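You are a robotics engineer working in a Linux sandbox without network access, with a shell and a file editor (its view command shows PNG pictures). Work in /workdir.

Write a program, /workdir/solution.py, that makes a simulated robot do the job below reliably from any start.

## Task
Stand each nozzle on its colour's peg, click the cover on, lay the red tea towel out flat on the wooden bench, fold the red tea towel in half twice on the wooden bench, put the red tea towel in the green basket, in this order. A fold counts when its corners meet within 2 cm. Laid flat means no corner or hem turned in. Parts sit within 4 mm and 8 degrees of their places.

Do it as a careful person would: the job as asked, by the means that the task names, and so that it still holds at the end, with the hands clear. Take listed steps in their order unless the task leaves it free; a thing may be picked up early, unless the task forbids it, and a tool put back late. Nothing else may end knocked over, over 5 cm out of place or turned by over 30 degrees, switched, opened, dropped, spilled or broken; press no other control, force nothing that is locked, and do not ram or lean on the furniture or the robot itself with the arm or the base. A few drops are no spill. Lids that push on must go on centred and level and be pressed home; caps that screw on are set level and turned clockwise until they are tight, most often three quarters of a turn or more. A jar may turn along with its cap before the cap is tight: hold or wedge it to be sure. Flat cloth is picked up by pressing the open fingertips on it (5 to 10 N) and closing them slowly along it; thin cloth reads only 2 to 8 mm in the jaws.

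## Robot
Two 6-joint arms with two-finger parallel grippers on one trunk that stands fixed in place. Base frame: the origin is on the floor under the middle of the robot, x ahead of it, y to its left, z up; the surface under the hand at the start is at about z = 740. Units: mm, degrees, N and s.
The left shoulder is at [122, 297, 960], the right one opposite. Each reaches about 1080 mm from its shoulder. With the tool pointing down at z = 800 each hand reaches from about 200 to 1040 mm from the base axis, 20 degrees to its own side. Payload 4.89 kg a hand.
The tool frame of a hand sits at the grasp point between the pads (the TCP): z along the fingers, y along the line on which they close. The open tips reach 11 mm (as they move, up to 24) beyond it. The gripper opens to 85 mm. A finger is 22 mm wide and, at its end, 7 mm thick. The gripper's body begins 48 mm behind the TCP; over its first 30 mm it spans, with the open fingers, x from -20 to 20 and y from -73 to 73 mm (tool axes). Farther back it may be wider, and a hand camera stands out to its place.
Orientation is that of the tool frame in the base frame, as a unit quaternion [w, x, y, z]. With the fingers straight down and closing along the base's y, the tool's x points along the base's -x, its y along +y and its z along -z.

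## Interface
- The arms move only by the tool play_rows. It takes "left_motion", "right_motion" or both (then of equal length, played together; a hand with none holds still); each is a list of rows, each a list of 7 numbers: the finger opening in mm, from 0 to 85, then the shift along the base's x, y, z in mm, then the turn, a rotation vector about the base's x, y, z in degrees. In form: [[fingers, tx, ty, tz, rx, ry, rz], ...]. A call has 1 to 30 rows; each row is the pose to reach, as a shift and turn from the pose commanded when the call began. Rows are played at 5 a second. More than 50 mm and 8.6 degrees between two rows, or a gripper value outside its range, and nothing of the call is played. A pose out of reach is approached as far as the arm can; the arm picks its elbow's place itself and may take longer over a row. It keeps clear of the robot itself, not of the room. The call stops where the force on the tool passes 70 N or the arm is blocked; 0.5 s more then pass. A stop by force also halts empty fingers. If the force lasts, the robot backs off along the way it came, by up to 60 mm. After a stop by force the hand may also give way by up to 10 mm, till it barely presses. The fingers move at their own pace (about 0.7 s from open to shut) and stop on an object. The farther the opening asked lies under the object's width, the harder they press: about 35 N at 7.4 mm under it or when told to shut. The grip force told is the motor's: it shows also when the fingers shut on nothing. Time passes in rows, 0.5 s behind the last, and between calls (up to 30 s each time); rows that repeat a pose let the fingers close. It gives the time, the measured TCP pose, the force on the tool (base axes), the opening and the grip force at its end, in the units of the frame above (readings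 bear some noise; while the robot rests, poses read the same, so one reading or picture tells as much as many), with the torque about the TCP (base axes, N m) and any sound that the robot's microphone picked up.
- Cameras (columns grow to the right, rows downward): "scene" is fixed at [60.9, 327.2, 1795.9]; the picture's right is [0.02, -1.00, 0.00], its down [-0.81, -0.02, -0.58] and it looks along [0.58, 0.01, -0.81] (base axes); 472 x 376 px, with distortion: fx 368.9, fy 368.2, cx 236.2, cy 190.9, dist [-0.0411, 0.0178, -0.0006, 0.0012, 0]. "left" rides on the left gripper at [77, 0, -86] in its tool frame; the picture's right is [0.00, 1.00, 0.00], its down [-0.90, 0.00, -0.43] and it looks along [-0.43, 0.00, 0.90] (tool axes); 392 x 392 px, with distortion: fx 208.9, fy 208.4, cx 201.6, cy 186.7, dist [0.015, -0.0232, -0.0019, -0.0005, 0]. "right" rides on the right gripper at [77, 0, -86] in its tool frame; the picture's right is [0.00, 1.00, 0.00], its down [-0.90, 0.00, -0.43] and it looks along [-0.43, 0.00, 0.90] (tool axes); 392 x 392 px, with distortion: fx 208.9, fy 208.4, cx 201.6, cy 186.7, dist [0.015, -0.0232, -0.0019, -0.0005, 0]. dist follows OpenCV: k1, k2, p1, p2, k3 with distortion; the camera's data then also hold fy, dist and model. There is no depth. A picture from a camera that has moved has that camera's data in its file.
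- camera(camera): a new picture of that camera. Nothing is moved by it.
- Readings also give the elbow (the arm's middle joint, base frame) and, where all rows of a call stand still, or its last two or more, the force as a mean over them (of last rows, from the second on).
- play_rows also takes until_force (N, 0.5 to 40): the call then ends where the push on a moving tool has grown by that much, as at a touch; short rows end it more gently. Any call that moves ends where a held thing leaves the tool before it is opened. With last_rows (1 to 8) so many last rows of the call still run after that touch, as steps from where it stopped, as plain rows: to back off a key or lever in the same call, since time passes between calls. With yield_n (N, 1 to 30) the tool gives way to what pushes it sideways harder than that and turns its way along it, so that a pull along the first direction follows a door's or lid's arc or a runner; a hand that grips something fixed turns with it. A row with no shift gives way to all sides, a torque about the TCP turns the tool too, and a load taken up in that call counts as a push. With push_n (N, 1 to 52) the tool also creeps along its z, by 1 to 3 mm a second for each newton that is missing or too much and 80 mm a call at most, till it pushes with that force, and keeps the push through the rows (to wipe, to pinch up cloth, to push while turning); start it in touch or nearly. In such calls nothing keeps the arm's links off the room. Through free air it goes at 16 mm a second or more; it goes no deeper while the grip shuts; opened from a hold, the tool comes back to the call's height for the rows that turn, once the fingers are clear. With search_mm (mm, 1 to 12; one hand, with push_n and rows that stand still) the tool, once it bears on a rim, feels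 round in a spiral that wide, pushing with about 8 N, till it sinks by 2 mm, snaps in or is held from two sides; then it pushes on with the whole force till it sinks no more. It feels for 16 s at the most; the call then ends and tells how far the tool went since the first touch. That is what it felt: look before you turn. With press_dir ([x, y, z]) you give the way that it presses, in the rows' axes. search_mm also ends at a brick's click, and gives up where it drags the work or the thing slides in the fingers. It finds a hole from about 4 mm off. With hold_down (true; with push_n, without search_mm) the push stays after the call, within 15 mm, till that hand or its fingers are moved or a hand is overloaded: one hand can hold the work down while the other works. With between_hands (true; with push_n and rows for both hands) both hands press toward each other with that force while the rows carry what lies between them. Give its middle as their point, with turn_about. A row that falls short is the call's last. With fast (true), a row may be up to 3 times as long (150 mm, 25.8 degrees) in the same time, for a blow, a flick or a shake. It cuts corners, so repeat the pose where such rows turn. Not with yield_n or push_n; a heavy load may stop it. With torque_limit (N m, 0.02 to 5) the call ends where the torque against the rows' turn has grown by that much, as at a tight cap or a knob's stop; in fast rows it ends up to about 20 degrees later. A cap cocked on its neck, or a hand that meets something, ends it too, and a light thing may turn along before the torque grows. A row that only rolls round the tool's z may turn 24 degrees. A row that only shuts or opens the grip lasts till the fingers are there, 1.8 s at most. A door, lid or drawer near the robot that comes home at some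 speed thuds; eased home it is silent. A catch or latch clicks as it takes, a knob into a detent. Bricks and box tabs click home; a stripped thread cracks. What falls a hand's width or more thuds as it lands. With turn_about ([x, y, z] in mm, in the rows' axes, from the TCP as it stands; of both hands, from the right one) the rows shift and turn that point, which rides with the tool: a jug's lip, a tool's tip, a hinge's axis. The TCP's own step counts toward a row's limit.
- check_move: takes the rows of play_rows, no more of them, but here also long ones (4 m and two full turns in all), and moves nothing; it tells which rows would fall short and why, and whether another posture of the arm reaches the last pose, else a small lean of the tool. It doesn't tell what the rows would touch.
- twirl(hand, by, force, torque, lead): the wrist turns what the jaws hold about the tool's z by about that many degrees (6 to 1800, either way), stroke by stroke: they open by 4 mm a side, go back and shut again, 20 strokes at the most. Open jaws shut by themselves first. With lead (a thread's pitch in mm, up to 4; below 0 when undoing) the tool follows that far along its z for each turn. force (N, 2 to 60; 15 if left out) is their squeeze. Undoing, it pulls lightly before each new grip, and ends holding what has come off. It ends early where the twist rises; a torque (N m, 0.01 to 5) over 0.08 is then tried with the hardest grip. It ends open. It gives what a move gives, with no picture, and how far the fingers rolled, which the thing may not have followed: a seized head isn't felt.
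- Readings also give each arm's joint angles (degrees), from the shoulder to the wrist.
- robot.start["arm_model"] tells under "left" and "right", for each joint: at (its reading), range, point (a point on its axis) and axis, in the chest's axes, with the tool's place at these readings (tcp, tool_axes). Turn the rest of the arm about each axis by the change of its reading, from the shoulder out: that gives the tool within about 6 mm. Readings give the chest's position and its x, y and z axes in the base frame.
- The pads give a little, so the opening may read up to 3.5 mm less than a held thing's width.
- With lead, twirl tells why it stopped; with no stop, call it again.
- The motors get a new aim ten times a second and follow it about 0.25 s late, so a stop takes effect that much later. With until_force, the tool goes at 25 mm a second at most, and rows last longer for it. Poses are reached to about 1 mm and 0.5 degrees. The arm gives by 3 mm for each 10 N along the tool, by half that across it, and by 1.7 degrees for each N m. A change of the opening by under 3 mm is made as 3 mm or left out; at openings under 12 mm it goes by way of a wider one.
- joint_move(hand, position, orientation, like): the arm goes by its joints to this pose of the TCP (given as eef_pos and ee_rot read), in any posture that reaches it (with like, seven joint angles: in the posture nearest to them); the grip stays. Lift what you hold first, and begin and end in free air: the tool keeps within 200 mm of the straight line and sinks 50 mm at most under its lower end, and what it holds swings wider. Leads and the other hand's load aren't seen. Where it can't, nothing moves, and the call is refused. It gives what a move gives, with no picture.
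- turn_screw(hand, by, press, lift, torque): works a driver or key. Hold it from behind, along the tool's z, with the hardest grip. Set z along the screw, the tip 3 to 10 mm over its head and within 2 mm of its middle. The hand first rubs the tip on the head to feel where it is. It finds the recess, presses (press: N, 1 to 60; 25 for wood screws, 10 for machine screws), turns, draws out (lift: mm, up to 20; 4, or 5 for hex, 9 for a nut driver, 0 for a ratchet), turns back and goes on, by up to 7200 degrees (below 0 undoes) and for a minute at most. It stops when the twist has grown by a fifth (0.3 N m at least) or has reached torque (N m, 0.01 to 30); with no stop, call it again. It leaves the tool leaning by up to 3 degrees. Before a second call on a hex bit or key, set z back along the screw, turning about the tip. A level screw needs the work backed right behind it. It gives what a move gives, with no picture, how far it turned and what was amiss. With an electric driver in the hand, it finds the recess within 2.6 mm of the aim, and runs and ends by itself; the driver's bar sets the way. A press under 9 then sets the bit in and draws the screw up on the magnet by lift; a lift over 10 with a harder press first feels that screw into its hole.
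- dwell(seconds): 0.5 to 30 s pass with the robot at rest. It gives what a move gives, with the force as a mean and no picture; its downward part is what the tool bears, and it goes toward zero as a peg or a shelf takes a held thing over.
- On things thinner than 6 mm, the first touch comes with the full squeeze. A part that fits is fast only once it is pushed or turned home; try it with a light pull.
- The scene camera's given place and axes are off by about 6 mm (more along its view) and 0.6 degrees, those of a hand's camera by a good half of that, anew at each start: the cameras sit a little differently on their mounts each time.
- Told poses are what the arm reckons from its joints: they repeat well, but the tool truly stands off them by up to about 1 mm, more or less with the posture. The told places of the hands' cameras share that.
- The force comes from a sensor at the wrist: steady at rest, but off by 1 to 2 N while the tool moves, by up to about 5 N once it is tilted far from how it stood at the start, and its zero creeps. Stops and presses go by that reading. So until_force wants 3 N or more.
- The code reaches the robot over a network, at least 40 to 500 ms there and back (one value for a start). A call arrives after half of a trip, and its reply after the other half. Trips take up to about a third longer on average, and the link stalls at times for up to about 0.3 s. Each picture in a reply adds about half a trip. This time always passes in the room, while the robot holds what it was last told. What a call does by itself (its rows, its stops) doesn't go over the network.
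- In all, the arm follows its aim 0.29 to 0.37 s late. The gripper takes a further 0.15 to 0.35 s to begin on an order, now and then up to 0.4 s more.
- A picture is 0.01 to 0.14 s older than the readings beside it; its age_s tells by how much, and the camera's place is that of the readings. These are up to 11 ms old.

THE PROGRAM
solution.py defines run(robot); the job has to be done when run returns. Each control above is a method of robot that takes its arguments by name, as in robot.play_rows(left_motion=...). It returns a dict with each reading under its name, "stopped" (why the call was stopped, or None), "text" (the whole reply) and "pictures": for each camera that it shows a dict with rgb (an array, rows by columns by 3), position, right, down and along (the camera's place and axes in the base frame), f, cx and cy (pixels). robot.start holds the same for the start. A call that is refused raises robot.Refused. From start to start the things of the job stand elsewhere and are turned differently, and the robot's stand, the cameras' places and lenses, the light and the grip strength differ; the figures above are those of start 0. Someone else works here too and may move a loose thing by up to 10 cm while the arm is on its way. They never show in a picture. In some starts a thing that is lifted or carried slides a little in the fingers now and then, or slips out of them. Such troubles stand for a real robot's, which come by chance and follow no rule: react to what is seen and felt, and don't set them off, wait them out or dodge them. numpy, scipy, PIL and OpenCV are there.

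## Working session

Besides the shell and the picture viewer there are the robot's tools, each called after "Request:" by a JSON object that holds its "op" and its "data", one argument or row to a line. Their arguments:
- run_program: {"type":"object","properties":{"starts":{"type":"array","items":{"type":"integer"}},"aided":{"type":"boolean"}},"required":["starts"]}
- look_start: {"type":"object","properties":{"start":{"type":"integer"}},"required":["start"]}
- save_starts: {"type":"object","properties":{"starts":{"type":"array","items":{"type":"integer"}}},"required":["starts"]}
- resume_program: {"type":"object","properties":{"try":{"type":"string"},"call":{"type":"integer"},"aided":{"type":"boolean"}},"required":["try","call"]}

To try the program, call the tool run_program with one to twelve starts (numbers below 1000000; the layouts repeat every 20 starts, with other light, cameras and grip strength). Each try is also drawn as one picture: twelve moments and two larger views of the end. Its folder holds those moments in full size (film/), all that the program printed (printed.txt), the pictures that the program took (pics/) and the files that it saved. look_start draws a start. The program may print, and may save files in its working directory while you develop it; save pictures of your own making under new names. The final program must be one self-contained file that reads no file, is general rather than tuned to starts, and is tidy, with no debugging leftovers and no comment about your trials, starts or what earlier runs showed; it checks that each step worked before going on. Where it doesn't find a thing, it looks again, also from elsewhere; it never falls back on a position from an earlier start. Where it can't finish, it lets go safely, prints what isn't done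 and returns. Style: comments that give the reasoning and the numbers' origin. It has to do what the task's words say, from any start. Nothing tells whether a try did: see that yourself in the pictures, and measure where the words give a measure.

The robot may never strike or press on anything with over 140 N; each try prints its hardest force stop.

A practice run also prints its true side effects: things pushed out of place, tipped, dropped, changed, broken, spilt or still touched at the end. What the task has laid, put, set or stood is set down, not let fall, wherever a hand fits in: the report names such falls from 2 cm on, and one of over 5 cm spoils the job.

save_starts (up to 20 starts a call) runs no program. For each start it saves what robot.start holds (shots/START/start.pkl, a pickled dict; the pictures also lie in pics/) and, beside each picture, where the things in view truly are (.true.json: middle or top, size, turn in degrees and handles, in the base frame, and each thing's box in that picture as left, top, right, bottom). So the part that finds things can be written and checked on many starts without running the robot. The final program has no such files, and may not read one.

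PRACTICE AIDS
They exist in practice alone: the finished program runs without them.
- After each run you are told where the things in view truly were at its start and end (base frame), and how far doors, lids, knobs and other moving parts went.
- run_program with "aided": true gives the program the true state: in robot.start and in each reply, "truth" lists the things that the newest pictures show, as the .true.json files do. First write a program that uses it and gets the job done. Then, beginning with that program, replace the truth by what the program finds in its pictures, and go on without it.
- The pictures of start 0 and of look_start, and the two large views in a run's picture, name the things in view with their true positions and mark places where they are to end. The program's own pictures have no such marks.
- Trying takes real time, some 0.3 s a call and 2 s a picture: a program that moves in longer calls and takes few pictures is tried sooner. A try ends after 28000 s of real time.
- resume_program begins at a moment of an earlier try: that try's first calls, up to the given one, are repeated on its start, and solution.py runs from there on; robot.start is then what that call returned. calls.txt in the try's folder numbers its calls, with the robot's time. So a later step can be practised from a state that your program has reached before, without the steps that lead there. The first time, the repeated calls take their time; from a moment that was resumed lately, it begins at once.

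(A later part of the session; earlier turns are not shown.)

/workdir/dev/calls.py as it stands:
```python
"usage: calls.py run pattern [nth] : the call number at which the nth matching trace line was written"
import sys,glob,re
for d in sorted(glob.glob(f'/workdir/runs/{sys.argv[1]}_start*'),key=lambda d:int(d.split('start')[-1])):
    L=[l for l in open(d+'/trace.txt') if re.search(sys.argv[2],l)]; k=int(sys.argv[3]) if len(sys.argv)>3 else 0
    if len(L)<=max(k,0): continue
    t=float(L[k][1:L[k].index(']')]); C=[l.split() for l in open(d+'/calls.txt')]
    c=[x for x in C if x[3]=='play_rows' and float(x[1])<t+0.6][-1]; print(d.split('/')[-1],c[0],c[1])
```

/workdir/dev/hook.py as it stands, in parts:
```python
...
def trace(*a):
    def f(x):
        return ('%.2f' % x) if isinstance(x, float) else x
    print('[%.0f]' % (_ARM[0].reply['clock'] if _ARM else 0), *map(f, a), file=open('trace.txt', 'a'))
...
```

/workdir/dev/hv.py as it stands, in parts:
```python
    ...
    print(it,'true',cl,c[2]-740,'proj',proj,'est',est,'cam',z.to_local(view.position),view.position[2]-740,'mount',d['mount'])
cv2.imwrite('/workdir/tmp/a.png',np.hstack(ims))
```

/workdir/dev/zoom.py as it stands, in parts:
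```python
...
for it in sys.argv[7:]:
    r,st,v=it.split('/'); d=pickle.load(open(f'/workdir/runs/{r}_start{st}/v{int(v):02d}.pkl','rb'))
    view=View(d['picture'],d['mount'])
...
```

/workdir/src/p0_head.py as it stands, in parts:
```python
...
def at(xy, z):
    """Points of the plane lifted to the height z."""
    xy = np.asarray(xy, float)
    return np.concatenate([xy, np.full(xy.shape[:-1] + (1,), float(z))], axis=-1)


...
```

Request:
{"op": "run_program", "data": {
  "starts": [24,29,32,33,35,36,37,38,39,40,41,42],
  "aided": true
}}

```text
start 24: the program ran to its end; ended at 489 s after 275 calls; force stops 0; side effects: none; picture: runs/092_start24/film.png
truly, at the start (base frame, mm): red piping nozzle middle [477.0, 197.0, 766.0], turned -135.0 degrees; orange piping nozzle middle [368.0, 222.0, 766.0], turned -135.0 degrees; yellow piping nozzle middle [544.0, 130.0, 766.0], turned -135.0 degrees; green piping nozzle middle [410.0, 264.0, 766.0], turned -135.0 degrees; blue piping nozzle middle [502.0, 88.0, 766.0], turned -135.0 degrees; purple piping nozzle middle [435.0, 155.0, 766.0], turned -135.0 degrees; case cover middle [504.0, 334.0, 784.0], turned -135.0 degrees; red tea towel middle [741.0, 460.0, 759.0], its own corners [[838.0, 461.0, 741.0], [822.0, 387.0, 741.0], [622.0, 502.0, 741.0], [749.0, 606.0, 741.0]], 26% lying open; wooden bench top [890.0, 327.0, 740.0], turned -135.0 degrees; towel basket top [1017.0, 717.0, 744.0], turned -127.0 degrees; nozzle leaflet middle [805.0, -74.0, 873.0], turned -140.0 degrees; nozzle case middle [614.0, 224.0, 765.0], turned -135.0 degrees; nozzle tray middle [511.0, 231.0, 746.0], turned -135.0 degrees
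truly, at the end (base frame, mm): red piping nozzle middle [590.0, 200.0, 782.0], turned 112.0 degrees; orange piping nozzle middle [627.0, 189.0, 782.0], turned -144.0 degrees; yellow piping nozzle middle [654.0, 217.0, 782.0], turned -98.0 degrees; green piping nozzle middle [646.0, 253.0, 782.0], turned 149.0 degrees; blue piping nozzle middle [609.0, 265.0, 782.0], turned -99.0 degrees; purple piping nozzle middle [580.0, 239.0, 782.0], turned -36.0 degrees; case cover middle [617.0, 227.0, 793.0], turned -100.0 degrees; red tea towel middle [996.0, 716.0, 751.0], its own corners [[872.0, 706.0, 750.0], [875.0, 704.0, 751.0], [875.0, 713.0, 752.0], [879.0, 707.0, 759.0]], 25% lying open; wooden bench top [890.0, 327.0, 740.0], turned -135.0 degrees; towel basket top [1017.0, 717.0, 744.0], turned -127.0 degrees
Done.

start 29: the program ran to its end; ended at 367 s after 198 calls; force stops 0; side effects: none; picture: runs/092_start29/film.png
truly, at the start (base frame, mm): red piping nozzle middle [477.0, 197.0, 766.0], turned -135.0 degrees; orange piping nozzle middle [368.0, 222.0, 766.0], turned -135.0 degrees; yellow piping nozzle middle [544.0, 130.0, 766.0], turned -135.0 degrees; green piping nozzle middle [410.0, 264.0, 766.0], turned -135.0 degrees; blue piping nozzle middle [502.0, 88.0, 766.0], turned -135.0 degrees; purple piping nozzle middle [435.0, 155.0, 766.0], turned -135.0 degrees; case cover middle [504.0, 334.0, 784.0], turned -135.0 degrees; red tea towel middle [741.0, 460.0, 759.0], its own corners [[838.0, 461.0, 741.0], [822.0, 387.0, 741.0], [622.0, 502.0, 741.0], [749.0, 606.0, 741.0]], 26% lying open; wooden bench top [890.0, 327.0, 740.0], turned -135.0 degrees; towel basket top [987.0, 697.0, 744.0], turned -111.0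 degrees; nozzle tray middle [511.0, 231.0, 746.0], turned -135.0 degrees; nozzle case middle [614.0, 224.0, 765.0], turned -135.0 degrees; nozzle leaflet middle [840.0, -81.0, 873.0], turned -138.0 degrees
truly, at the end (base frame, mm): red piping nozzle middle [590.0, 199.0, 782.0], turned 106.0 degrees; orange piping nozzle middle [627.0, 187.0, 782.0], turned -145.0 degrees; yellow piping nozzle middle [656.0, 213.0, 782.0], turned -98.0 degrees; green piping nozzle middle [647.0, 251.0, 782.0], turned 149.0 degrees; blue piping nozzle middle [609.0, 263.0, 782.0], turned -98.0 degrees; purple piping nozzle middle [581.0, 235.0, 782.0], turned -40.0 degrees; case cover middle [618.0, 225.0, 793.0], turned -103.0 degrees; red tea towel middle [710.0, 428.0, 747.0], its own corners [[840.0, 523.0, 742.0], [798.0, 245.0, 741.0], [553.0, 500.0, 744.0], [715.0, 458.0, 747.0]], 49% lying open; wooden bench top [890.0, 327.0, 740.0], turned -135.0 degrees; towel basket top [987.0, 697.0, 744.0], turned -111.0 degrees; nozzle case middle [618.0, 225.0, 765.0], turned -136.0 degrees; nozzle tray middle [512.0, 231.0, 746.0], turned -135.0 degrees; green basket middle [987.0, 697.0, 760.0], turned -111.0 degrees
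Stopped: the towel's hem was not found
Not done: fold it twice; put it in the basket

start 32: the program ran to its end; ended at 489 s after 274 calls; force stops 0; side effects: none; picture: runs/092_start32/film.png
truly, at the start (base frame, mm): red piping nozzle middle [477.0, 197.0, 766.0], turned -135.0 degrees; orange piping nozzle middle [368.0, 222.0, 766.0], turned -135.0 degrees; yellow piping nozzle middle [544.0, 130.0, 766.0], turned -135.0 degrees; green piping nozzle middle [410.0, 264.0, 766.0], turned -135.0 degrees; blue piping nozzle middle [502.0, 88.0, 766.0], turned -135.0 degrees; purple piping nozzle middle [435.0, 155.0, 766.0], turned -135.0 degrees; case cover middle [504.0, 334.0, 784.0], turned -135.0 degrees; red tea towel middle [741.0, 460.0, 759.0], its own corners [[838.0, 461.0, 741.0], [822.0, 387.0, 741.0], [622.0, 502.0, 741.0], [749.0, 606.0, 741.0]], 26% lying open; wooden bench top [890.0, 327.0, 740.0], turned -135.0 degrees; towel basket top [997.0, 671.0, 744.0], turned -123.0 degrees; nozzle leaflet middle [838.0, -126.0, 873.0], turned -134.0 degrees; nozzle case middle [614.0, 224.0, 765.0], turned -135.0 degrees; nozzle tray middle [511.0, 231.0, 746.0], turned -135.0 degrees
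truly, at the end (base frame, mm): red piping nozzle middle [595.0, 194.0, 782.0], turned 107.0 degrees; orange piping nozzle middle [633.0, 185.0, 782.0], turned -117.0 degrees; yellow piping nozzle middle [660.0, 212.0, 782.0], turned -97.0 degrees; green piping nozzle middle [649.0, 249.0, 782.0], turned 167.0 degrees; blue piping nozzle middle [611.0, 260.0, 782.0], turned -97.0 degrees; purple piping nozzle middle [584.0, 231.0, 782.0], turned -130.0 degrees; case cover middle [621.0, 222.0, 793.0], turned -103.0 degrees; red tea towel middle [972.0, 667.0, 752.0], its own corners [[845.0, 656.0, 745.0], [847.0, 659.0, 747.0], [851.0, 654.0, 749.0], [856.0, 652.0, 760.0]], 24% lying open; wooden bench top [890.0, 327.0, 740.0], turned -135.0 degrees; towel basket top [997.0, 671.0, 744.0], turned -123.0 degrees
Done.

start 33: the program ran to its end; ended at 548 s after 256 calls; force stops 0; side effects: none; picture: runs/092_start33/film.png
truly, at the start (base frame, mm): red piping nozzle middle [513.0, 303.0, 766.0], turned -135.0 degrees; orange piping nozzle middle [403.0, 328.0, 766.0], turned -135.0 degrees; yellow piping nozzle middle [580.0, 236.0, 766.0], turned -135.0 degrees; green piping nozzle middle [445.0, 371.0, 766.0], turned -135.0 degrees; blue piping nozzle middle [537.0, 194.0, 766.0], turned -135.0 degrees; purple piping nozzle middle [470.0, 261.0, 766.0], turned -135.0 degrees; case cover middle [540.0, 441.0, 784.0], turned -135.0 degrees; red tea towel middle [777.0, 566.0, 759.0], its own corners [[874.0, 567.0, 741.0], [857.0, 493.0, 741.0], [657.0, 608.0, 741.0], [785.0, 712.0, 741.0]], 26% lying open; wooden bench top [925.0, 433.0, 740.0], turned -135.0 degrees; towel basket top [1006.0, 792.0, 744.0], turned -139.0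 degrees; nozzle tray middle [547.0, 337.0, 746.0], turned -135.0 degrees; nozzle case middle [650.0, 330.0, 765.0], turned -135.0 degrees
truly, at the end (base frame, mm): red piping nozzle middle [628.0, 299.0, 782.0], turned 109.0 degrees; orange piping nozzle middle [666.0, 290.0, 782.0], turned -138.0 degrees; yellow piping nozzle middle [692.0, 318.0, 782.0], turned -93.0 degrees; green piping nozzle middle [682.0, 355.0, 782.0], turned 154.0 degrees; blue piping nozzle middle [645.0, 365.0, 782.0], turned -108.0 degrees; purple piping nozzle middle [618.0, 337.0, 782.0], turned -56.0 degrees; case cover middle [655.0, 328.0, 793.0], turned -107.0 degrees; red tea towel middle [965.0, 774.0, 751.0], its own corners [[839.0, 811.0, 745.0], [847.0, 813.0, 747.0], [845.0, 810.0, 751.0], [849.0, 802.0, 758.0]], 24% lying open; wooden bench top [925.0, 433.0, 740.0], turned -135.0 degrees; towel basket top [989.0, 775.0, 744.0], turned -139.0 degrees; green basket middle [989.0, 775.0, 760.0], turned -139.0 degrees
Done.

start 35: the program ran to its end; ended at 514 s after 280 calls; force stops 0; side effects: none; picture: runs/092_start35/film.png
truly, at the start (base frame, mm): red piping nozzle middle [477.0, 197.0, 766.0], turned -135.0 degrees; orange piping nozzle middle [368.0, 222.0, 766.0], turned -135.0 degrees; yellow piping nozzle middle [544.0, 130.0, 766.0], turned -135.0 degrees; green piping nozzle middle [410.0, 264.0, 766.0], turned -135.0 degrees; blue piping nozzle middle [502.0, 88.0, 766.0], turned -135.0 degrees; purple piping nozzle middle [435.0, 155.0, 766.0], turned -135.0 degrees; case cover middle [504.0, 334.0, 784.0], turned -135.0 degrees; red tea towel middle [741.0, 460.0, 759.0], its own corners [[838.0, 461.0, 741.0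], [822.0, 387.0, 741.0], [622.0, 502.0, 741.0], [749.0, 606.0, 741.0]], 26% lying open; wooden bench top [890.0, 327.0, 740.0], turned -135.0 degrees; towel basket top [959.0, 657.0, 744.0], turned -140.0 degrees; nozzle leaflet middle [835.0, -117.0, 873.0], turned -133.0 degrees; nozzle tray middle [511.0, 231.0, 746.0], turned -135.0 degrees; nozzle case middle [614.0, 224.0, 765.0], turned -135.0 degrees
truly, at the end (base frame, mm): red piping nozzle middle [591.0, 196.0, 782.0], turned 112.0 degrees; orange piping nozzle middle [630.0, 186.0, 782.0], turned -144.0 degrees; yellow piping nozzle middle [657.0, 214.0, 782.0], turned -96.0 degrees; green piping nozzle middle [646.0, 251.0, 782.0], turned 151.0 degrees; blue piping nozzle middle [609.0, 261.0, 782.0], turned -96.0 degrees; purple piping nozzle middle [581.0, 233.0, 782.0], turned -36.0 degrees; case cover middle [618.0, 224.0, 793.0], turned -102.0 degrees; red tea towel middle [942.0, 665.0, 751.0], its own corners [[818.0, 689.0, 745.0], [821.0, 691.0, 747.0], [822.0, 692.0, 749.0], [826.0, 686.0, 759.0]], 25% lying open; wooden bench top [890.0, 327.0, 740.0], turned -135.0 degrees; towel basket top [963.0, 661.0, 744.0], turned -140.0 degrees; green basket middle [963.0, 661.0, 760.0], turned -140.0 degrees
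Done.

start 36: the program ran to its end; ended at 553 s after 261 calls; force stops 0; side effects: none; picture: runs/092_start36/film.png
truly, at the start (base frame, mm): red piping nozzle middle [548.0, 268.0, 766.0], turned -135.0 degrees; orange piping nozzle middle [438.0, 293.0, 766.0], turned -135.0 degrees; yellow piping nozzle middle [615.0, 201.0, 766.0], turned -135.0 degrees; green piping nozzle middle [481.0, 335.0, 766.0], turned -135.0 degrees; blue piping nozzle middle [573.0, 158.0, 766.0], turned -135.0 degrees; purple piping nozzle middle [506.0, 226.0, 766.0], turned -135.0 degrees; case cover middle [575.0, 405.0, 784.0], turned -135.0 degrees; red tea towel middle [812.0, 530.0, 759.0], its own corners [[909.0, 532.0, 741.0], [893.0, 458.0, 741.0], [693.0, 573.0, 741.0], [820.0, 677.0, 741.0]], 26% lying open; wooden bench top [960.0, 397.0, 740.0], turned -135.0 degrees; towel basket top [1008.0, 721.0, 744.0], turned -119.0 degrees; nozzle tray middle [582.0, 302.0, 746.0], turned -135.0 degrees; nozzle case middle [685.0, 295.0, 765.0], turned -135.0 degrees; nozzle leaflet middle [919.0, 23.0, 873.0], turned -136.0 degrees
truly, at the end (base frame, mm): red piping nozzle middle [662.0, 271.0, 782.0], turned 113.0 degrees; orange piping nozzle middle [700.0, 260.0, 782.0], turned -137.0 degrees; yellow piping nozzle middle [727.0, 288.0, 782.0], turned -96.0 degrees; green piping nozzle middle [718.0, 324.0, 782.0], turned 149.0 degrees; blue piping nozzle middle [680.0, 335.0, 782.0], turned -104.0 degrees; purple piping nozzle middle [652.0, 308.0, 782.0], turned -35.0 degrees; case cover middle [689.0, 297.0, 793.0], turned -103.0 degrees; red tea towel middle [990.0, 715.0, 750.0], its own corners [[862.0, 702.0, 745.0], [867.0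, 703.0, 747.0], [864.0, 701.0, 749.0], [871.0, 697.0, 757.0]], 25% lying open; wooden bench top [960.0, 397.0, 740.0], turned -135.0 degrees; towel basket top [1012.0, 725.0, 744.0], turned -119.0 degrees; green basket middle [1012.0, 725.0, 760.0], turned -119.0 degrees
Done.

start 37: the program ran to its end; ended at 629 s after 292 calls; force stops 0; side effects: none; picture: runs/092_start37/film.png
truly, at the start (base frame, mm): red piping nozzle middle [477.0, 197.0, 766.0], turned -135.0 degrees; orange piping nozzle middle [368.0, 222.0, 766.0], turned -135.0 degrees; yellow piping nozzle middle [544.0, 130.0, 766.0], turned -135.0 degrees; green piping nozzle middle [410.0, 264.0, 766.0], turned -135.0 degrees; blue piping nozzle middle [502.0, 88.0, 766.0], turned -135.0 degrees; purple piping nozzle middle [435.0, 155.0, 766.0], turned -135.0 degrees; case cover middle [504.0, 334.0, 784.0], turned -135.0 degrees; red tea towel middle [741.0, 460.0, 759.0], its own corners [[838.0, 461.0, 741.0], [822.0, 387.0, 741.0], [622.0, 502.0, 741.0], [749.0, 606.0, 741.0]], 26% lying open; wooden bench top [890.0, 327.0, 740.0], turned -135.0 degrees; nozzle tray middle [511.0, 231.0, 746.0], turned -135.0 degrees; nozzle case middle [614.0, 224.0, 765.0], turned -135.0 degrees; nozzle leaflet middle [824.0, -100.0, 873.0], turned -134.0 degrees
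truly, at the end (base frame, mm): red piping nozzle middle [592.0, 195.0, 782.0], turned -176.0 degrees; orange piping nozzle middle [629.0, 185.0, 782.0], turned -92.0 degrees; yellow piping nozzle middle [656.0, 211.0, 782.0], turned -92.0 degrees; green piping nozzle middle [647.0, 250.0, 782.0], turned 148.0 degrees; blue piping nozzle middle [610.0, 260.0, 782.0], turned -99.0 degrees; purple piping nozzle middle [582.0, 233.0, 782.0], turned -42.0 degrees; case cover middle [618.0, 222.0, 793.0], turned -103.0 degrees; red tea towel middle [933.0, 703.0, 750.0], its own corners [[805.0, 704.0, 745.0], [808.0, 707.0, 747.0], [810.0, 708.0, 750.0], [815.0, 706.0, 760.0]], 26% lying open; wooden bench top [890.0, 327.0, 740.0], turned -135.0 degrees; towel basket top [955.0, 699.0, 744.0], turned -133.0 degrees; green basket middle [955.0, 699.0, 760.0], turned -133.0 degrees
Done.

start 38: the program ran to its end; ended at 578 s after 288 calls; force stops 0; side effects: none; picture: runs/092_start38/film.png
truly, at the start (base frame, mm): red piping nozzle middle [477.0, 197.0, 766.0], turned -135.0 degrees; orange piping nozzle middle [368.0, 222.0, 766.0], turned -135.0 degrees; yellow piping nozzle middle [544.0, 130.0, 766.0], turned -135.0 degrees; green piping nozzle middle [410.0, 264.0, 766.0], turned -135.0 degrees; blue piping nozzle middle [502.0, 88.0, 766.0], turned -135.0 degrees; purple piping nozzle middle [435.0, 155.0, 766.0], turned -135.0 degrees; case cover middle [504.0, 334.0, 784.0], turned -135.0 degrees; red tea towel middle [741.0, 460.0, 759.0], its own corners [[838.0, 461.0, 741.0], [822.0, 387.0, 741.0], [622.0, 502.0, 741.0], [749.0, 606.0, 741.0]], 26% lying open; wooden bench top [890.0, 327.0, 740.0], turned -135.0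 degrees; towel basket top [974.0, 676.0, 744.0], turned -159.0 degrees; nozzle leaflet middle [891.0, -49.0, 873.0], turned -139.0 degrees; nozzle case middle [614.0, 224.0, 765.0], turned -135.0 degrees; nozzle tray middle [511.0, 231.0, 746.0], turned -135.0 degrees
truly, at the end (base frame, mm): red piping nozzle middle [587.0, 202.0, 782.0], turned 110.0 degrees; orange piping nozzle middle [625.0, 191.0, 782.0], turned -136.0 degrees; yellow piping nozzle middle [652.0, 218.0, 782.0], turned -98.0 degrees; green piping nozzle middle [644.0, 255.0, 782.0], turned 148.0 degrees; blue piping nozzle middle [607.0, 267.0, 782.0], turned -99.0 degrees; purple piping nozzle middle [578.0, 240.0, 782.0], turned -39.0 degrees; case cover middle [615.0, 228.0, 793.0], turned -102.0 degrees; red tea towel middle [974.0, 697.0, 751.0], its own corners [[865.0, 767.0, 745.0], [873.0, 768.0, 747.0], [870.0, 764.0, 748.0], [869.0, 755.0, 755.0]], 24% lying open; wooden bench top [890.0, 327.0, 740.0], turned -135.0 degrees; towel basket top [985.0, 685.0, 744.0], turned -159.0 degrees; green basket middle [985.0, 685.0, 760.0], turned -159.0 degrees
truly, parts that move: door lever turns from 0 (shut) to 40 (open) degrees: -0 at the start, -0 to -0 on the way, -0 at the end
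Done.

start 39: the program ran to its end; ended at 622 s after 310 calls; force stops 0; side effects: none; picture: runs/092_start39/film.png
truly, at the start (base frame, mm): red piping nozzle middle [548.0, 127.0, 766.0], turned -135.0 degrees; orange piping nozzle middle [438.0, 151.0, 766.0], turned -135.0 degrees; yellow piping nozzle middle [615.0, 59.0, 766.0], turned -135.0 degrees; green piping nozzle middle [481.0, 194.0, 766.0], turned -135.0 degrees; blue piping nozzle middle [573.0, 17.0, 766.0], turned -135.0 degrees; purple piping nozzle middle [506.0, 84.0, 766.0], turned -135.0 degrees; case cover middle [575.0, 264.0, 784.0], turned -135.0 degrees; red tea towel middle [812.0, 389.0, 759.0], its own corners [[909.0, 390.0, 741.0], [893.0, 317.0, 741.0], [693.0, 431.0, 741.0], [820.0, 535.0, 741.0]], 26% lying open; wooden bench top [960.0, 256.0, 740.0], turned -135.0 degrees; towel basket top [970.0, 573.0, 744.0], turned -129.0 degrees; nozzle tray middle [582.0, 161.0, 746.0], turned -135.0 degrees; nozzle case middle [685.0, 153.0, 765.0], turned -135.0 degrees; nozzle leaflet middle [905.0, -156.0, 873.0], turned -140.0 degrees
truly, at the end (base frame, mm): red piping nozzle middle [660.0, 127.0, 782.0], turned -67.0 degrees; orange piping nozzle middle [698.0, 118.0, 782.0], turned -142.0 degrees; yellow piping nozzle middle [724.0, 146.0, 782.0], turned -75.0 degrees; green piping nozzle middle [714.0, 183.0, 782.0], turned 159.0 degrees; blue piping nozzle middle [676.0, 193.0, 782.0], turned -96.0 degrees; purple piping nozzle middle [649.0, 166.0, 782.0], turned -36.0 degrees; case cover middle [687.0, 155.0, 793.0], turned -99.0 degrees; red tea towel middle [951.0, 581.0, 754.0], its own corners [[827.0, 576.0, 748.0], [835.0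, 579.0, 749.0], [830.0, 579.0, 751.0], [834.0, 571.0, 756.0]], 24% lying open; wooden bench top [960.0, 256.0, 740.0], turned -135.0 degrees; towel basket top [973.0, 576.0, 744.0], turned -129.0 degrees; green basket middle [973.0, 576.0, 760.0], turned -129.0 degrees
Done.

start 40: the program ran to its end; ended at 709 s after 349 calls; force stops 0; side effects: none; picture: runs/092_start40/film.png
truly, at the start (base frame, mm): red piping nozzle middle [477.0, 197.0, 766.0], turned -135.0 degrees; orange piping nozzle middle [368.0, 222.0, 766.0], turned -135.0 degrees; yellow piping nozzle middle [544.0, 130.0, 766.0], turned -135.0 degrees; green piping nozzle middle [410.0, 264.0, 766.0], turned -135.0 degrees; blue piping nozzle middle [502.0, 88.0, 766.0], turned -135.0 degrees; purple piping nozzle middle [435.0, 155.0, 766.0], turned -135.0 degrees; case cover middle [504.0, 334.0, 784.0], turned -135.0 degrees; red tea towel middle [741.0, 460.0, 759.0], its own corners [[838.0, 461.0, 741.0], [822.0, 387.0, 741.0], [622.0, 502.0, 741.0], [749.0, 606.0, 741.0]], 26% lying open; wooden bench top [890.0, 327.0, 740.0], turned -135.0 degrees; towel basket top [979.0, 673.0, 744.0], turned -162.0 degrees; nozzle leaflet middle [830.0, -63.0, 873.0], turned -139.0 degrees; nozzle tray middle [511.0, 231.0, 746.0], turned -135.0 degrees; nozzle case middle [614.0, 224.0, 765.0], turned -135.0 degrees
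truly, at the end (base frame, mm): red piping nozzle middle [588.0, 196.0, 782.0], turned 113.0 degrees; orange piping nozzle middle [627.0, 186.0, 782.0], turned -143.0 degrees; yellow piping nozzle middle [654.0, 215.0, 782.0], turned -82.0 degrees; green piping nozzle middle [644.0, 250.0, 782.0], turned 150.0 degrees; blue piping nozzle middle [606.0, 260.0, 782.0], turned -96.0 degrees; purple piping nozzle middle [579.0, 234.0, 782.0], turned -37.0 degrees; case cover middle [616.0, 224.0, 793.0], turned -103.0 degrees; red tea towel middle [979.0, 695.0, 751.0], its own corners [[874.0, 762.0, 745.0], [882.0, 771.0, 746.0], [881.0, 766.0, 751.0], [879.0, 759.0, 759.0]], 26% lying open; wooden bench top [890.0, 327.0, 740.0], turned -135.0 degrees; towel basket top [992.0, 684.0, 744.0], turned -162.0 degrees
truly, parts that move: door lever turns from 0 (shut) to 40 (open) degrees: -0 at the start, -0 to -0 on the way, -0 at the end
Done.

start 41: the program ran to its end; ended at 631 s after 294 calls; force stops 0; side effects: none; picture: runs/092_start41/film.png
truly, at the start (base frame, mm): red piping nozzle middle [548.0, 127.0, 766.0], turned -135.0 degrees; orange piping nozzle middle [438.0, 151.0, 766.0], turned -135.0 degrees; yellow piping nozzle middle [615.0, 59.0, 766.0], turned -135.0 degrees; green piping nozzle middle [481.0, 194.0, 766.0], turned -135.0 degrees; blue piping nozzle middle [573.0, 17.0, 766.0], turned -135.0 degrees; purple piping nozzle middle [506.0, 84.0, 766.0], turned -135.0 degrees; case cover middle [575.0, 264.0, 784.0], turned -135.0 degrees; red tea towel middle [812.0, 389.0, 759.0], its own corners [[909.0, 390.0, 741.0], [893.0, 317.0, 741.0], [693.0, 431.0, 741.0], [820.0, 535.0, 741.0]], 26% lying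 open; wooden bench top [960.0, 256.0, 740.0], turned -135.0 degrees; towel basket top [1059.0, 611.0, 744.0], turned -147.0 degrees; nozzle tray middle [582.0, 161.0, 746.0], turned -135.0 degrees; nozzle case middle [685.0, 153.0, 765.0], turned -135.0 degrees
truly, at the end (base frame, mm): red piping nozzle middle [657.0, 122.0, 782.0], turned -68.0 degrees; orange piping nozzle middle [697.0, 111.0, 782.0], turned -139.0 degrees; yellow piping nozzle middle [723.0, 138.0, 782.0], turned -99.0 degrees; green piping nozzle middle [714.0, 175.0, 782.0], turned 158.0 degrees; blue piping nozzle middle [677.0, 186.0, 782.0], turned -98.0 degrees; purple piping nozzle middle [649.0, 159.0, 782.0], turned -38.0 degrees; case cover middle [686.0, 149.0, 793.0], turned -100.0 degrees; red tea towel middle [1019.0, 589.0, 750.0], its own corners [[905.0, 651.0, 745.0], [914.0, 652.0, 747.0], [910.0, 651.0, 748.0], [908.0, 635.0, 760.0]], 25% lying open; wooden bench top [960.0, 256.0, 740.0], turned -135.0 degrees; towel basket top [1038.0, 590.0, 744.0], turned -147.0 degrees; green basket middle [1038.0, 590.0, 760.0], turned -147.0 degrees
Not done: fold it twice

start 42: the program ran to its end; ended at 482 s after 226 calls; force stops 0; side effects: none; picture: runs/092_start42/film.png
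truly, at the start (base frame, mm): red piping nozzle middle [477.0, 339.0, 766.0], turned -135.0 degrees; orange piping nozzle middle [368.0, 363.0, 766.0], turned -135.0 degrees; yellow piping nozzle middle [544.0, 272.0, 766.0], turned -135.0 degrees; green piping nozzle middle [410.0, 406.0, 766.0], turned -135.0 degrees; blue piping nozzle middle [502.0, 229.0, 766.0], turned -135.0 degrees; purple piping nozzle middle [435.0, 296.0, 766.0], turned -135.0 degrees; case cover middle [504.0, 476.0, 784.0], turned -135.0 degrees; red tea towel middle [741.0, 601.0, 759.0], its own corners [[838.0, 602.0, 741.0], [822.0, 529.0, 741.0], [622.0, 643.0, 741.0], [749.0, 747.0, 741.0]], 26% lying open; wooden bench top [890.0, 468.0, 740.0], turned -135.0 degrees; towel basket top [915.0, 792.0, 744.0], turned -145.0 degrees; nozzle tray middle [511.0, 373.0, 746.0], turned -135.0 degrees; nozzle case middle [614.0, 366.0, 765.0], turned -135.0 degrees; nozzle leaflet middle [868.0, 74.0, 873.0], turned -138.0 degrees
truly, at the end (base frame, mm): red piping nozzle middle [590.0, 337.0, 782.0], turned 113.0 degrees; orange piping nozzle middle [629.0, 328.0, 782.0], turned -137.0 degrees; yellow piping nozzle middle [656.0, 357.0, 782.0], turned -58.0 degrees; green piping nozzle middle [645.0, 392.0, 782.0], turned 152.0 degrees; blue piping nozzle middle [608.0, 402.0, 782.0], turned -111.0 degrees; purple piping nozzle middle [580.0, 376.0, 782.0], turned -61.0 degrees; case cover middle [617.0, 365.0, 793.0], turned -107.0 degrees; red tea towel middle [701.0, 582.0, 746.0], its own corners [[882.0, 649.0, 743.0], [833.0, 381.0, 741.0], [477.0, 630.0, 742.0], [485.0, 628.0, 762.0]], 60% lying open; wooden bench top [890.0, 468.0, 740.0], turned -135.0 degrees; towel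 basket top [915.0, 792.0, 744.0], turned -145.0 degrees; green basket middle [915.0, 792.0, 760.0], turned -145.0 degrees
Stopped: the arm was stopped on its way (a place was out of reach)
Not done: fold it twice; put it in the basket
```

```bash
cd /workdir; cat > dev/tab3.py <<'E'
import sys,glob,re,ast,numpy as np
np.set_printoptions(precision=0,suppress=True,sign=' ')
def corners(l): return np.array(ast.literal_eval(re.search(r'\[\[.*?\]\]',l).group(0)),float)
def vecs(l): return [np.array(m.split(),float) for m in re.findall(r'\[([^\]]*)\]',l)[1:]]
f=lambda v:'('+','.join('%.0f'%x for x in v)+')'
for r in sys.argv[1:]:
  for d in sorted(glob.glob(f'runs/{r}_start*'),key=lambda d:int(d.split('start')[-1])):
    L=open(d+'/trace.txt').read().split('\n'); out=[]; seen=False
    for i,l in enumerate(L):
        if 'REL far' in l: c=corners(l); out.append('far'+f(c[3,:2])); seen=True
        elif ' turned ' in l: mir,est=vecs(l)[:2]; out.append('mir'+f(mir[1:]))
        elif 'SPREAD held' in l: c=corners(l); out.append('c2'+f(c[2,1:])+' err'+f(est-c[2,:2])+' d'+f(c[3]-c[2]))
        elif 'TOWEL' in l and 'doubled_h' in l and '[[' in l.split('seen')[0]: c=corners(l); z=ast.literal_eval(re.search(r'\]\] (\[.*?\])',l).group(1)); out.append('>'+f([*(c[3]-c[2]),z[3]-z[2]]))
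        elif ' cone ' in l: out.append('h%.0f'%vecs(l)[2][1])
        elif '] apart' in l: v=vecs(l); out.append('M%.0f'%(v[1][1]-v[0][1]))
        elif 'REL held' in l and seen: c=corners(l); out.append('grip'+f([c[2,1]])+f(c[3]-c[2])+L[i-1].split()[3]); 
        elif 'REL drawn' in l: c=corners(l); out.append('e'+f((c[1]-c[0])[:2])); seen=False
        elif 'free end' in l: out.append('w%.0f'%float(l.split()[-2]))
        elif '] pack' in l: out.append('p'+f(map(float,l.split()[-2:])))
        elif 'SPREAD folded' in l or 'SPREAD END' in l: out.append('/'.join(l.split()[3:5]))
    print(d[5:].replace('_start','/').ljust(6),*out)
E
python3 dev/tab3.py 092; tail -7 runs/092_start29/trace.txt | cut -c1-220; tail -6 runs/092_start42/trace.txt | cut -c1-320; grep -h -A1 "cover touch" runs/092*/trace.txt | grep -v '^--' | cut -d' ' -f2- | paste - -
```

```text
092/24 far(25,-16) mir(17) c2(-11,-3) err(2,-3) d(-7,5,23) >(1,13,29) h-21 M2 grip(-4)(-2,12,9)2.20 e(-1,4) w139 p(223,151) 8/14 9/11
092/29 far(23,-17)
092/32 far(23,-17) mir(17) c2(-13,-1) err(3,1) d(-5,6,21) >(6,11,26) h-20 M-3 grip(-9)(3,10,15)2.50 e(3,1) w137 p(221,154) 6/16 12/19
092/33 far(24,-14) mir(15) c2(-8,7) err(3,0) d(-7,8,12) >(0,8,20) h-18 M6 grip(-5)(-2,8,10)2.30 e(4,3) w139 p(224,151) 8/16 13/19
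092/35 far(24,-13) mir(15) c2(-8,1) err(2,-3) d(-6,3,19) >(4,0,21) h-17 M2 grip(-4)(1,5,17)2.40 e(4,1) w139 p(223,152) 10/17 9/16
092/36 far(23,-15) mir(17) c2(-12,-2) err(4,0) d(-4,7,21) >(6,4,26) h-19 M1 grip(-11)(2,8,13)2.30 e(3,4) w137 p(224,151) 9/12 10/16
092/37 far(23,-20) mir(20) c2(-10,-2) err(4,-2) d(-7,4,24) >(1,-1,23) h-24 M-3 grip(-12)(-2,7,14)2.40 e(3,2) w138 p(222,152) 5/15 10/18
092/38 far(25,-13) mir(14) c2(-2,6) err(4,-4) d(-5,3,13) >(0,3,15) h-16 M3 grip(-1)(-2,5,12)2.30 e(8,2) w139 p(226,153) 9/14 14/16
092/39 far(24,-13) mir(17) c2(-10,-2) err(3,0) d(-4,7,21) >(8,0,30) h-21 M-1 grip(-9)(2,7,19)2.30 e(7,3) w140 p(222,152) 10/13 9/12
092/40 far(24,-15) mir(17) c2(-10,6) err(4,1) d(-5,7,14) >(3,4,22) h-21 M2 grip(-8)(-1,8,14)2.50 e(10,-5) w143 p(229,150) 12/18 12/18
092/41 far(23,-16) mir(17) c2(-5,0) err(4,-1) d(5,5,34) >(11,-3,20) h-16 M-2 grip(-4)(7,1,20)2.40 e(7,4) w139 p(225,157) 16/21 18/22
092/42 far(23,-13) mir(16) c2(-7,2) err(6,0) d(-4,8,17) >(3,6,19) h-17
[345] TOWEL 13 turn_corn [[135, 273], [-108, 415], [-191, -11], [-182, -1]] [2, 1, -2, 43] 0.62 45 seen 0.163 227 150 [[-190, -10], [-123, -25], [-14, 173], [-150, 203]]
[345] hover [-187.  -13.] [-13.  -3.]
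[347] TOWEL 14 turn_corn [[130, 261], [-109, 409], [-201, -11], [-195, -4]] [2, 1, -3, 43] 0.60 45 seen 0.147 227 147 [[-200, -10], [-131, -25], [-25, 165], [-156, 198]]
[347] hover [-197.  -14.] [-10.  -1.]
[349] TOWEL 15 turn_corn [[126, 251], [-110, 405], [-213, -10], [-206, -4]] [2, 1, -2, 43] 0.60 45 seen 0.083 143 106 [[-168, 141], [-168, 74], [-57, 70], [-32, 164]]
[349] FAILED the towel's hem was not found
[367] TODO ['fold it twice', 'put it in the basket']
[463] SHORT travel a place was out of reach [ 0.3 -1.2 55. ] [-44.1, 23.1, 0.0, 99.1, 97.9, 89.1, -175.5] ] right_elbow: [-50.0, -454.0, 1369.0] left joints allow a turn about the tool's z of: [0.0, -350.0] chest position: [-0.2, -0.1, 960.0] chest axes: [[1.0, 0.0, 0.0], [0.0, 1.0, 0.0], [0.0, 0.0, 1.0]]
[463] FAILED the arm was stopped on its way (a place was out of reach)
[471] BASKET [300.5 188.4] [244.9 308.4] [0.4 1.4] 0.57 zone [  -7.1 -397.6] -44.85 -176.00
[477] slide [251.9 148.8] [205.  148.8] 0.00 10.03 None 0.10 [3.3 2.3 9.6] [ 1.3  1.4 -9. ]
[482] BASKET [253.3 187.4] [241.5 308.5] [-0.1  0.6] -0.28 zone [  -7.1 -397.6] -44.85 -176.00
[482] TODO ['fold it twice', 'put it in the basket']
cover touch [0.3 0.6 0.2] 25.90	TRUE [0.7 0.4] [0.7 0.4]
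cover touch [-0.1 -0.5  0.3] 25.70	TRUE [-0.5 -0.1] [ 0.5 -0.1]
cover touch [-0.  -0.3  0.2] 25.60	TRUE [-0.7  0.4] [-0.7  0.4]
cover touch [0.4 0.3 2.5] 26.00	TRUE [-0.8  0.3] [-0.8  0.3]
cover touch [ 0.4 -0.3  0.4] 25.60	TRUE [-1.3 -0.1] [-0.3 -0.1]
cover touch [ 0.  -0.1  0.2] 26.10	TRUE [-0.8 -0.7] [-0.8 -0.7]
cover touch [-0.5  0.1  0. ] 25.50	TRUE [-1.4  0.5] [-0.4  0.5]
cover touch [ 0.4 -0.1  0.4] 25.50	TRUE [-0.5 -0.4] [-0.5 -0.4]
cover touch [-0.  -0.   0.4] 26.10	TRUE [-0.2  1. ] [0.8 1. ]
cover touch [-0.1 -0.2  0.3] 25.50	TRUE [0.  0.2] [0.  0.2]
cover touch [ 0.3 -0.2 -0.1] 26.00	TRUE [ 0.3 -0.8] [-0.7 -0.8]
cover touch [ 0.1 -0.5 -0.1] 25.50	TRUE [-0.6 -0.1] [-1.6 -0.1]
```

```bash
cd /workdir; cat > dev/tab4.py <<'E'
"corner offsets from the bottom one, along the pack's own axes: folded, and at the end"
import sys,glob,re,ast,numpy as np,pickle
def corners(l): return np.array(ast.literal_eval(re.search(r'\[\[.*?\]\]',l).group(0)),float)
f=lambda c:' '.join('(%3.0f%4.0f%3.0f)'%tuple(v) for v in c)
A=[];E=[]
for r in sys.argv[1:]:
  for d in sorted(glob.glob(f'runs/{r}_start*'),key=lambda d:int(d.split('start')[-1])):
    L=open(d+'/trace.txt').read().split('\n'); F=[corners(l) for l in L if 'SPREAD folded' in l]; G=[corners(l) for l in L if 'SPREAD END' in l]
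    if not G: continue
    g=G[-1]; t=np.arctan2(-g[:,1].mean(),-g[:,0].mean())-np.arctan2(103,76); R=np.array([[np.cos(t),np.sin(t),0],[-np.sin(t),np.cos(t),0],[0,0,1]])
    e=(g[1:]-g[0])@R.T; a=F[-1][1:]-F[-1][0] if F else e*0
    if abs(e).max()>30: continue
    A.append(a);E.append(e); print(d[5:].replace('_start','/').ljust(6),f(a),' | ',f(e),'%.0f'%np.linalg.norm(g[:,None]-g,axis=2).max())
print('mean  ',f(np.mean(A,0)),' | ',f(np.mean(E,0))); print('sd    ',f(np.std(A,0)),' | ',f(np.std(E,0)))
E
python3 dev/tab4.py 090 092; grep -h "REL far" runs/092*/trace.txt | cut -c1-120 | head -5; python3 dev/calls.py 092 "open end" -1 | tr '\n' ';'
```

```text
090/21 (  8   2  2) (  4  -5  3) (  3  -3 11)  |  (  7   4  2) (  7  -1  3) (  6   4 10) 12
090/22 (  5   1  2) (  0  -2  3) ( -3   5 16)  |  (  6   3  2) (  2   3  3) ( -2  12 16) 20
090/26 (  1   4  2) ( -1  -3  3) ( -1   5 12)  |  (  1   5  0) (  4  -1  1) (  3   9  7) 12
090/28 (  1   5  2) ( -1  -4  2) ( -7   2 11)  |  ( -0   9  0) (  2   1  2) ( -4   9  8) 12
090/31 ( -9   7  0) ( -9   2  0) ( -9  10 15)  |  ( -6   6  0) ( -3   2  1) ( -4  15 15) 21
090/34 (  5   5  2) (  2  -4  2) ( -1   3 12)  |  (  3   4  2) (  6  -1  3) (  7   6 11) 14
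092/24 ( -1   3  1) ( -1  -3  3) ( -5   4 12)  |  (  0   3  1) (  7  -1  2) (  5   5  9) 12
092/32 (  3   1  2) (  1   2  2) (  3   6 15)  |  (  3  -0  2) (  1   7  4) (  2  12 15) 19
092/33 (  5   4  2) (  1  -2  6) ( -2   5 15)  |  (  7   3  2) (  3   5  6) (  1  13 13) 18
092/35 (  5   0  2) (  0   0  3) ( -2   7 15)  |  (  4  -0  2) (  5  -0  4) (  5   8 14) 17
092/36 (  2   4  2) (  0  -5  3) ( -2   2 12)  |  (  4   4  2) (  0   3  4) ( -0  10 12) 16
092/37 (  3   1  2) (  0   0  3) (  0   5 14)  |  (  4   0  2) (  6   2  5) (  8   7 15) 18
092/38 (  7   2  2) (  1  -2  3) ( -2   1 13)  |  (  8   2  2) (  4   5  3) (  0  12 10) 16
092/39 (  8   3  2) (  2  -4  3) ( -2   3 11)  |  (  7   5  1) (  4   1  3) (  1   9  8) 12
092/40 ( 10  -5  1) (  3  -4  5) (  0   0 15)  |  ( 11  -6  1) (  8  -1  6) (  4   5 14) 18
092/41 (  7   2  2) (  0   0  3) ( -7  10 16)  |  (  8   4  2) (  4   3  3) ( -5  16 15) 22
mean   (  4   2  2) (  0  -2  3) ( -2   4 13)  |  (  4   3  1) (  4   1  3) (  2   9 12)
sd     (  4   3  1) (  3   2  1) (  3   3  2)  |  (  4   3  1) (  3   2  1) (  4   4  3)
[340] REL far [[42, 418, 1], [-242, 429, 1], [-271, -4, 0], [25, -16, 4]]
[337] REL far [[41, 419, 2], [-247, 430, 1], [-271, -3, 2], [23, -17, 4]]
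[343] REL far [[38, 418, 2], [-252, 428, 1], [-271, -7, 0], [23, -17, 5]]
[384] REL far [[49, 419, 0], [-237, 427, 0], [-267, -3, 9], [24, -14, 3]]
[363] REL far [[35, 421, 2], [-251, 431, 1], [-270, -2, 2], [24, -13, 5]]
092_start24 258 450.9;092_start32 257 451.2;092_start33 239 501.3;092_start35 263 475.4;092_start36 244 507.0;092_start37 275 580.8;092_start38 271 535.8;092_start39 293 579.1;092_start40 332 668.1;092_start41 277 581.8;
```

```bash
cd /workdir; for d in runs/09[0-2]_start*; do echo -n "${d#runs/}: "; grep -E "survey|nozzle|\] set|\] case|\] cover \[|pull|slide|flat\?|left the tool" $d/trace.txt | awk '{ if($2=="survey")printf "S"; else if($3=="nozzle")printf "%s",substr($2,1,1); else if($2=="set")printf "(%.0f)",$(NF); else if($2=="cover")printf " C"; else if($2=="pull")printf " P%s",substr($(NF-1),1,1); else if($2=="slide")printf "s"; else if($2=="flat?")printf "?"; else if($2=="SHORT") printf " LEFT"}'; echo; done; grep -E "nozzle|\] set|\] case|touch|survey" runs/092_start37/trace.txt | head -32 | cut -c1-150
```

```text
090_start21: SSr(29)o(30)y(30)g(29)b(29)p(29) C PT PTs?s?s?s?ssssssss
090_start22: SSr(29)o(30)y(30)g(30)b(30)p(28) Cs PT PTss?s?s?s?ssssssss
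090_start26: SSr(29)o(28)y(30)g(28)b(28)p(30) C PT PTs?s?s?s?sssssss
090_start27: SSr(29)o(29)y(30)g(28)b(28)pSSp(28) C PT PTs?s?sssssssssss
090_start28: SSr(30)o(28)y(30)g(29)b(28)p(28) C PT PTss?s?s?s?sssssss?ssssssssss
090_start30: SSr(28)o(29)y(30)g(30)b(28)p(29) C PT PTs?s?s?s?s?s?s?s PT PTs?s?s?s?s?s?sssss LEFT
090_start31: SSro(30)y(30)g(30)b(29)p(30)SSr(31) C Cs PT PTss?s?s?s?sssssss
090_start34: SSr(29)o(29)y(30)g(30)b(28)p(28) Cs PT PTs?s?s?s?s?s?sssssss
091_start23: SSr(28)o(28)y(30)g(30)b(28)p(29) C C PT PTs?s?s?s?sssssss?s?s?s?s?s?s?ssss
092_start24: SSr(28)o(28)y(30)g(30)b(28)p(29) C C PT PTss?s?ssssss
092_start29: SSr(30)o(29)y(30)g(30)b(28)p(29) C PT PTss?s?ssss
092_start32: SSSSSr(29)y(30)g(30)b(28)pp(29)SSo(31) C PT PTss?s?ssss
092_start33: SSr(29)o(29)y(30)g(29)b(30)p(31) C PT PTs?s?s?s?ssssss
092_start35: SSr(29)o(29)y(30)g(30)b(28)p(28) Cs PT PTss?s?s?ssssss
092_start36: SSr(28)o(30)y(30)g(30)b(30)p(29) Cs PT PTs?s?s?s?ssssss
092_start37: SSry(30)g(30)b(28)p(29)SSrrr(31)o(30) C PT PTss?s?ssssss
092_start38: SSr(28)o(30)y(30)g(30)b(28)p(28) Cs PT PTs?s?s?s?s?s?ssssss
092_start39: SSr(28)o(28)g(28)b(28)p(28)SSy(30) Cs PT PTs?s?s?s?s?s?sssssss
092_start40: SSr(28)o(28)y(28)g(30)b(28)p(28) Cs PT PTss?s?s?s?s?s?s?s PT PF PTs?s?s?s?s?ssssss
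092_start41: SSr(29)o(29)y(30)g(28)b(28)p(28) C PT PTss?s?s?s?ssssssss
092_start42: SSr(28)o(30)g(30)b(30)p(31)SSy(31) Cs PT PTs?s?s?s?sssss
[29] survey [] [506.7 334. ] 1.52
[32] survey ['red', 'orange', 'yellow', 'green', 'blue', 'purple'] [506.7 334. ] 1.53
[36] red nozzle [479.7 196.7] 2.52
[42] touch [-0.   0.2  0. ]
[58] yellow nozzle [546.6 130.3] 2.35
[63] touch [-0.5 -0.  -0.2]
[70] case [615.3 224.2] 0.25 [10.5  9.7 10.1 10.3  9.5  9.1] 30.00 [-1.3 -0.2]
[76] set [ 0.2 -0.5 -0.2] 30.00
[83] green nozzle [411.5 263.6] 1.98
[88] touch [1.  0.3 0. ]
[95] case [616.1 222.7] 1.03 [11.5 12.   4.1 11.9 10.2  9.4] 29.70 [-1.1  0.3]
[102] set [-0.2  0.5 -0.1] 29.70
[108] blue nozzle [503.4  87.2] 1.53
[113] touch [-0.1 -0.2  0.1]
[120] case [616.4 222.9] 1.40 [11.3 11.2  4.4  3.4 10.4 10.3] 28.50 [-1.4  0.1]
[127] set [ 0.1  0.4 -1. ] 28.50
[133] purple nozzle [436.1 154.5] 1.22
[138] touch [ 0.4 -0.4  0.1]
[146] case [616.3 223. ] 1.24 [10.9 10.5  3.5  3.2  3.5  9.5] 29.10 [-1.3 -0. ]
[153] set [-0.1  0.4 -0.2] 28.80
[160] case [616.8 223. ] 1.40 [11.9 11.2  3.7  3.7  3.3  2.4]
[164] survey [] [506.8 333. ] 1.50
[167] survey ['red', 'orange'] [506.8 334. ] 1.53
[171] red nozzle [394.1 189.5] 1.65
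[176] touch [ 0.3 -0.2  3.1]
[181] red nozzle [396.2 190.5] 2.33
[185] touch [0.5 0.3 4.8]
[188] red nozzle [394.4 189.6] 2.02
[193] touch [0.4 0.  0.8]
[200] case [616.4 222.5] 1.11 [12.5 12.3  4.   3.3  1.9  2.5] 30.90 [-1.4  0.5]
[207] set [ 0.3 -0.2  1.6] 30.90
[213] orange nozzle [363.3 225. ] 5.31
```

```bash
cd /workdir; cat > dev/at.py <<'E'
"usage: at.py x0 x1 y0 y1 scale ncol pattern nth run/start ... : the picture taken just before a trace line"
import sys,re,cv2,numpy as np
x0,x1,y0,y1=map(int,sys.argv[1:5]); s=float(sys.argv[5]); n=int(sys.argv[6]); ims=[]
for pat,k in zip(sys.argv[7].split('|'),map(int,sys.argv[8].split(','))):
  for it in sys.argv[9:]:
    r,st=it.split('/'); d=f'/workdir/runs/{r}_start{st}'
    L=[l for l in open(d+'/trace.txt') if re.search(pat,l)]; t=float(L[k][1:L[k].index(']')]); C=[l.split() for l in open(d+'/calls.txt')]
    c=[x for x in C if x[3]=='camera' and float(x[1])<t+1.2][-1]
    im=cv2.resize(cv2.imread(d+'/pics/%03d_left.png'%int(c[0]))[y0:y1,x0:x1],None,fx=s,fy=s,interpolation=cv2.INTER_CUBIC)
    cv2.putText(im,it+' '+pat,(3,14),0,.5,(0,255,255),1); ims.append(im)
while len(ims)%n: ims.append(ims[0]*0)
M=np.vstack([np.hstack(ims[i:i+n]) for i in range(0,len(ims),n)]); cv2.imwrite('/workdir/tmp/a.png',M); print(M.shape)
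E
python3 dev/at.py 110 300 70 290 2 4 "REL held|REL held" 0,1 092/32 092/33 092/39 092/41
```

```text
[ WARN:0@0.014] global loadsave.cpp:275 findDecoder imread_('/workdir/runs/092_start33/pics/211_left.png'): can't open/read file: check file path/integrity
Traceback (most recent call last):
  File "/workdir/dev/at.py", line 9, in <module>
    im=cv2.resize(cv2.imread(d+'/pics/%03d_left.png'%int(c[0]))[y0:y1,x0:x1],None,fx=s,fy=s,interpolation=cv2.INTER_CUBIC)
                  ~~~~~~~~~~~~~~~~~~~~~~~~~~~~~~~~~~~~~~~~~~~~~^^^^^^^^^^^^^
TypeError: 'NoneType' object is not subscriptable
```

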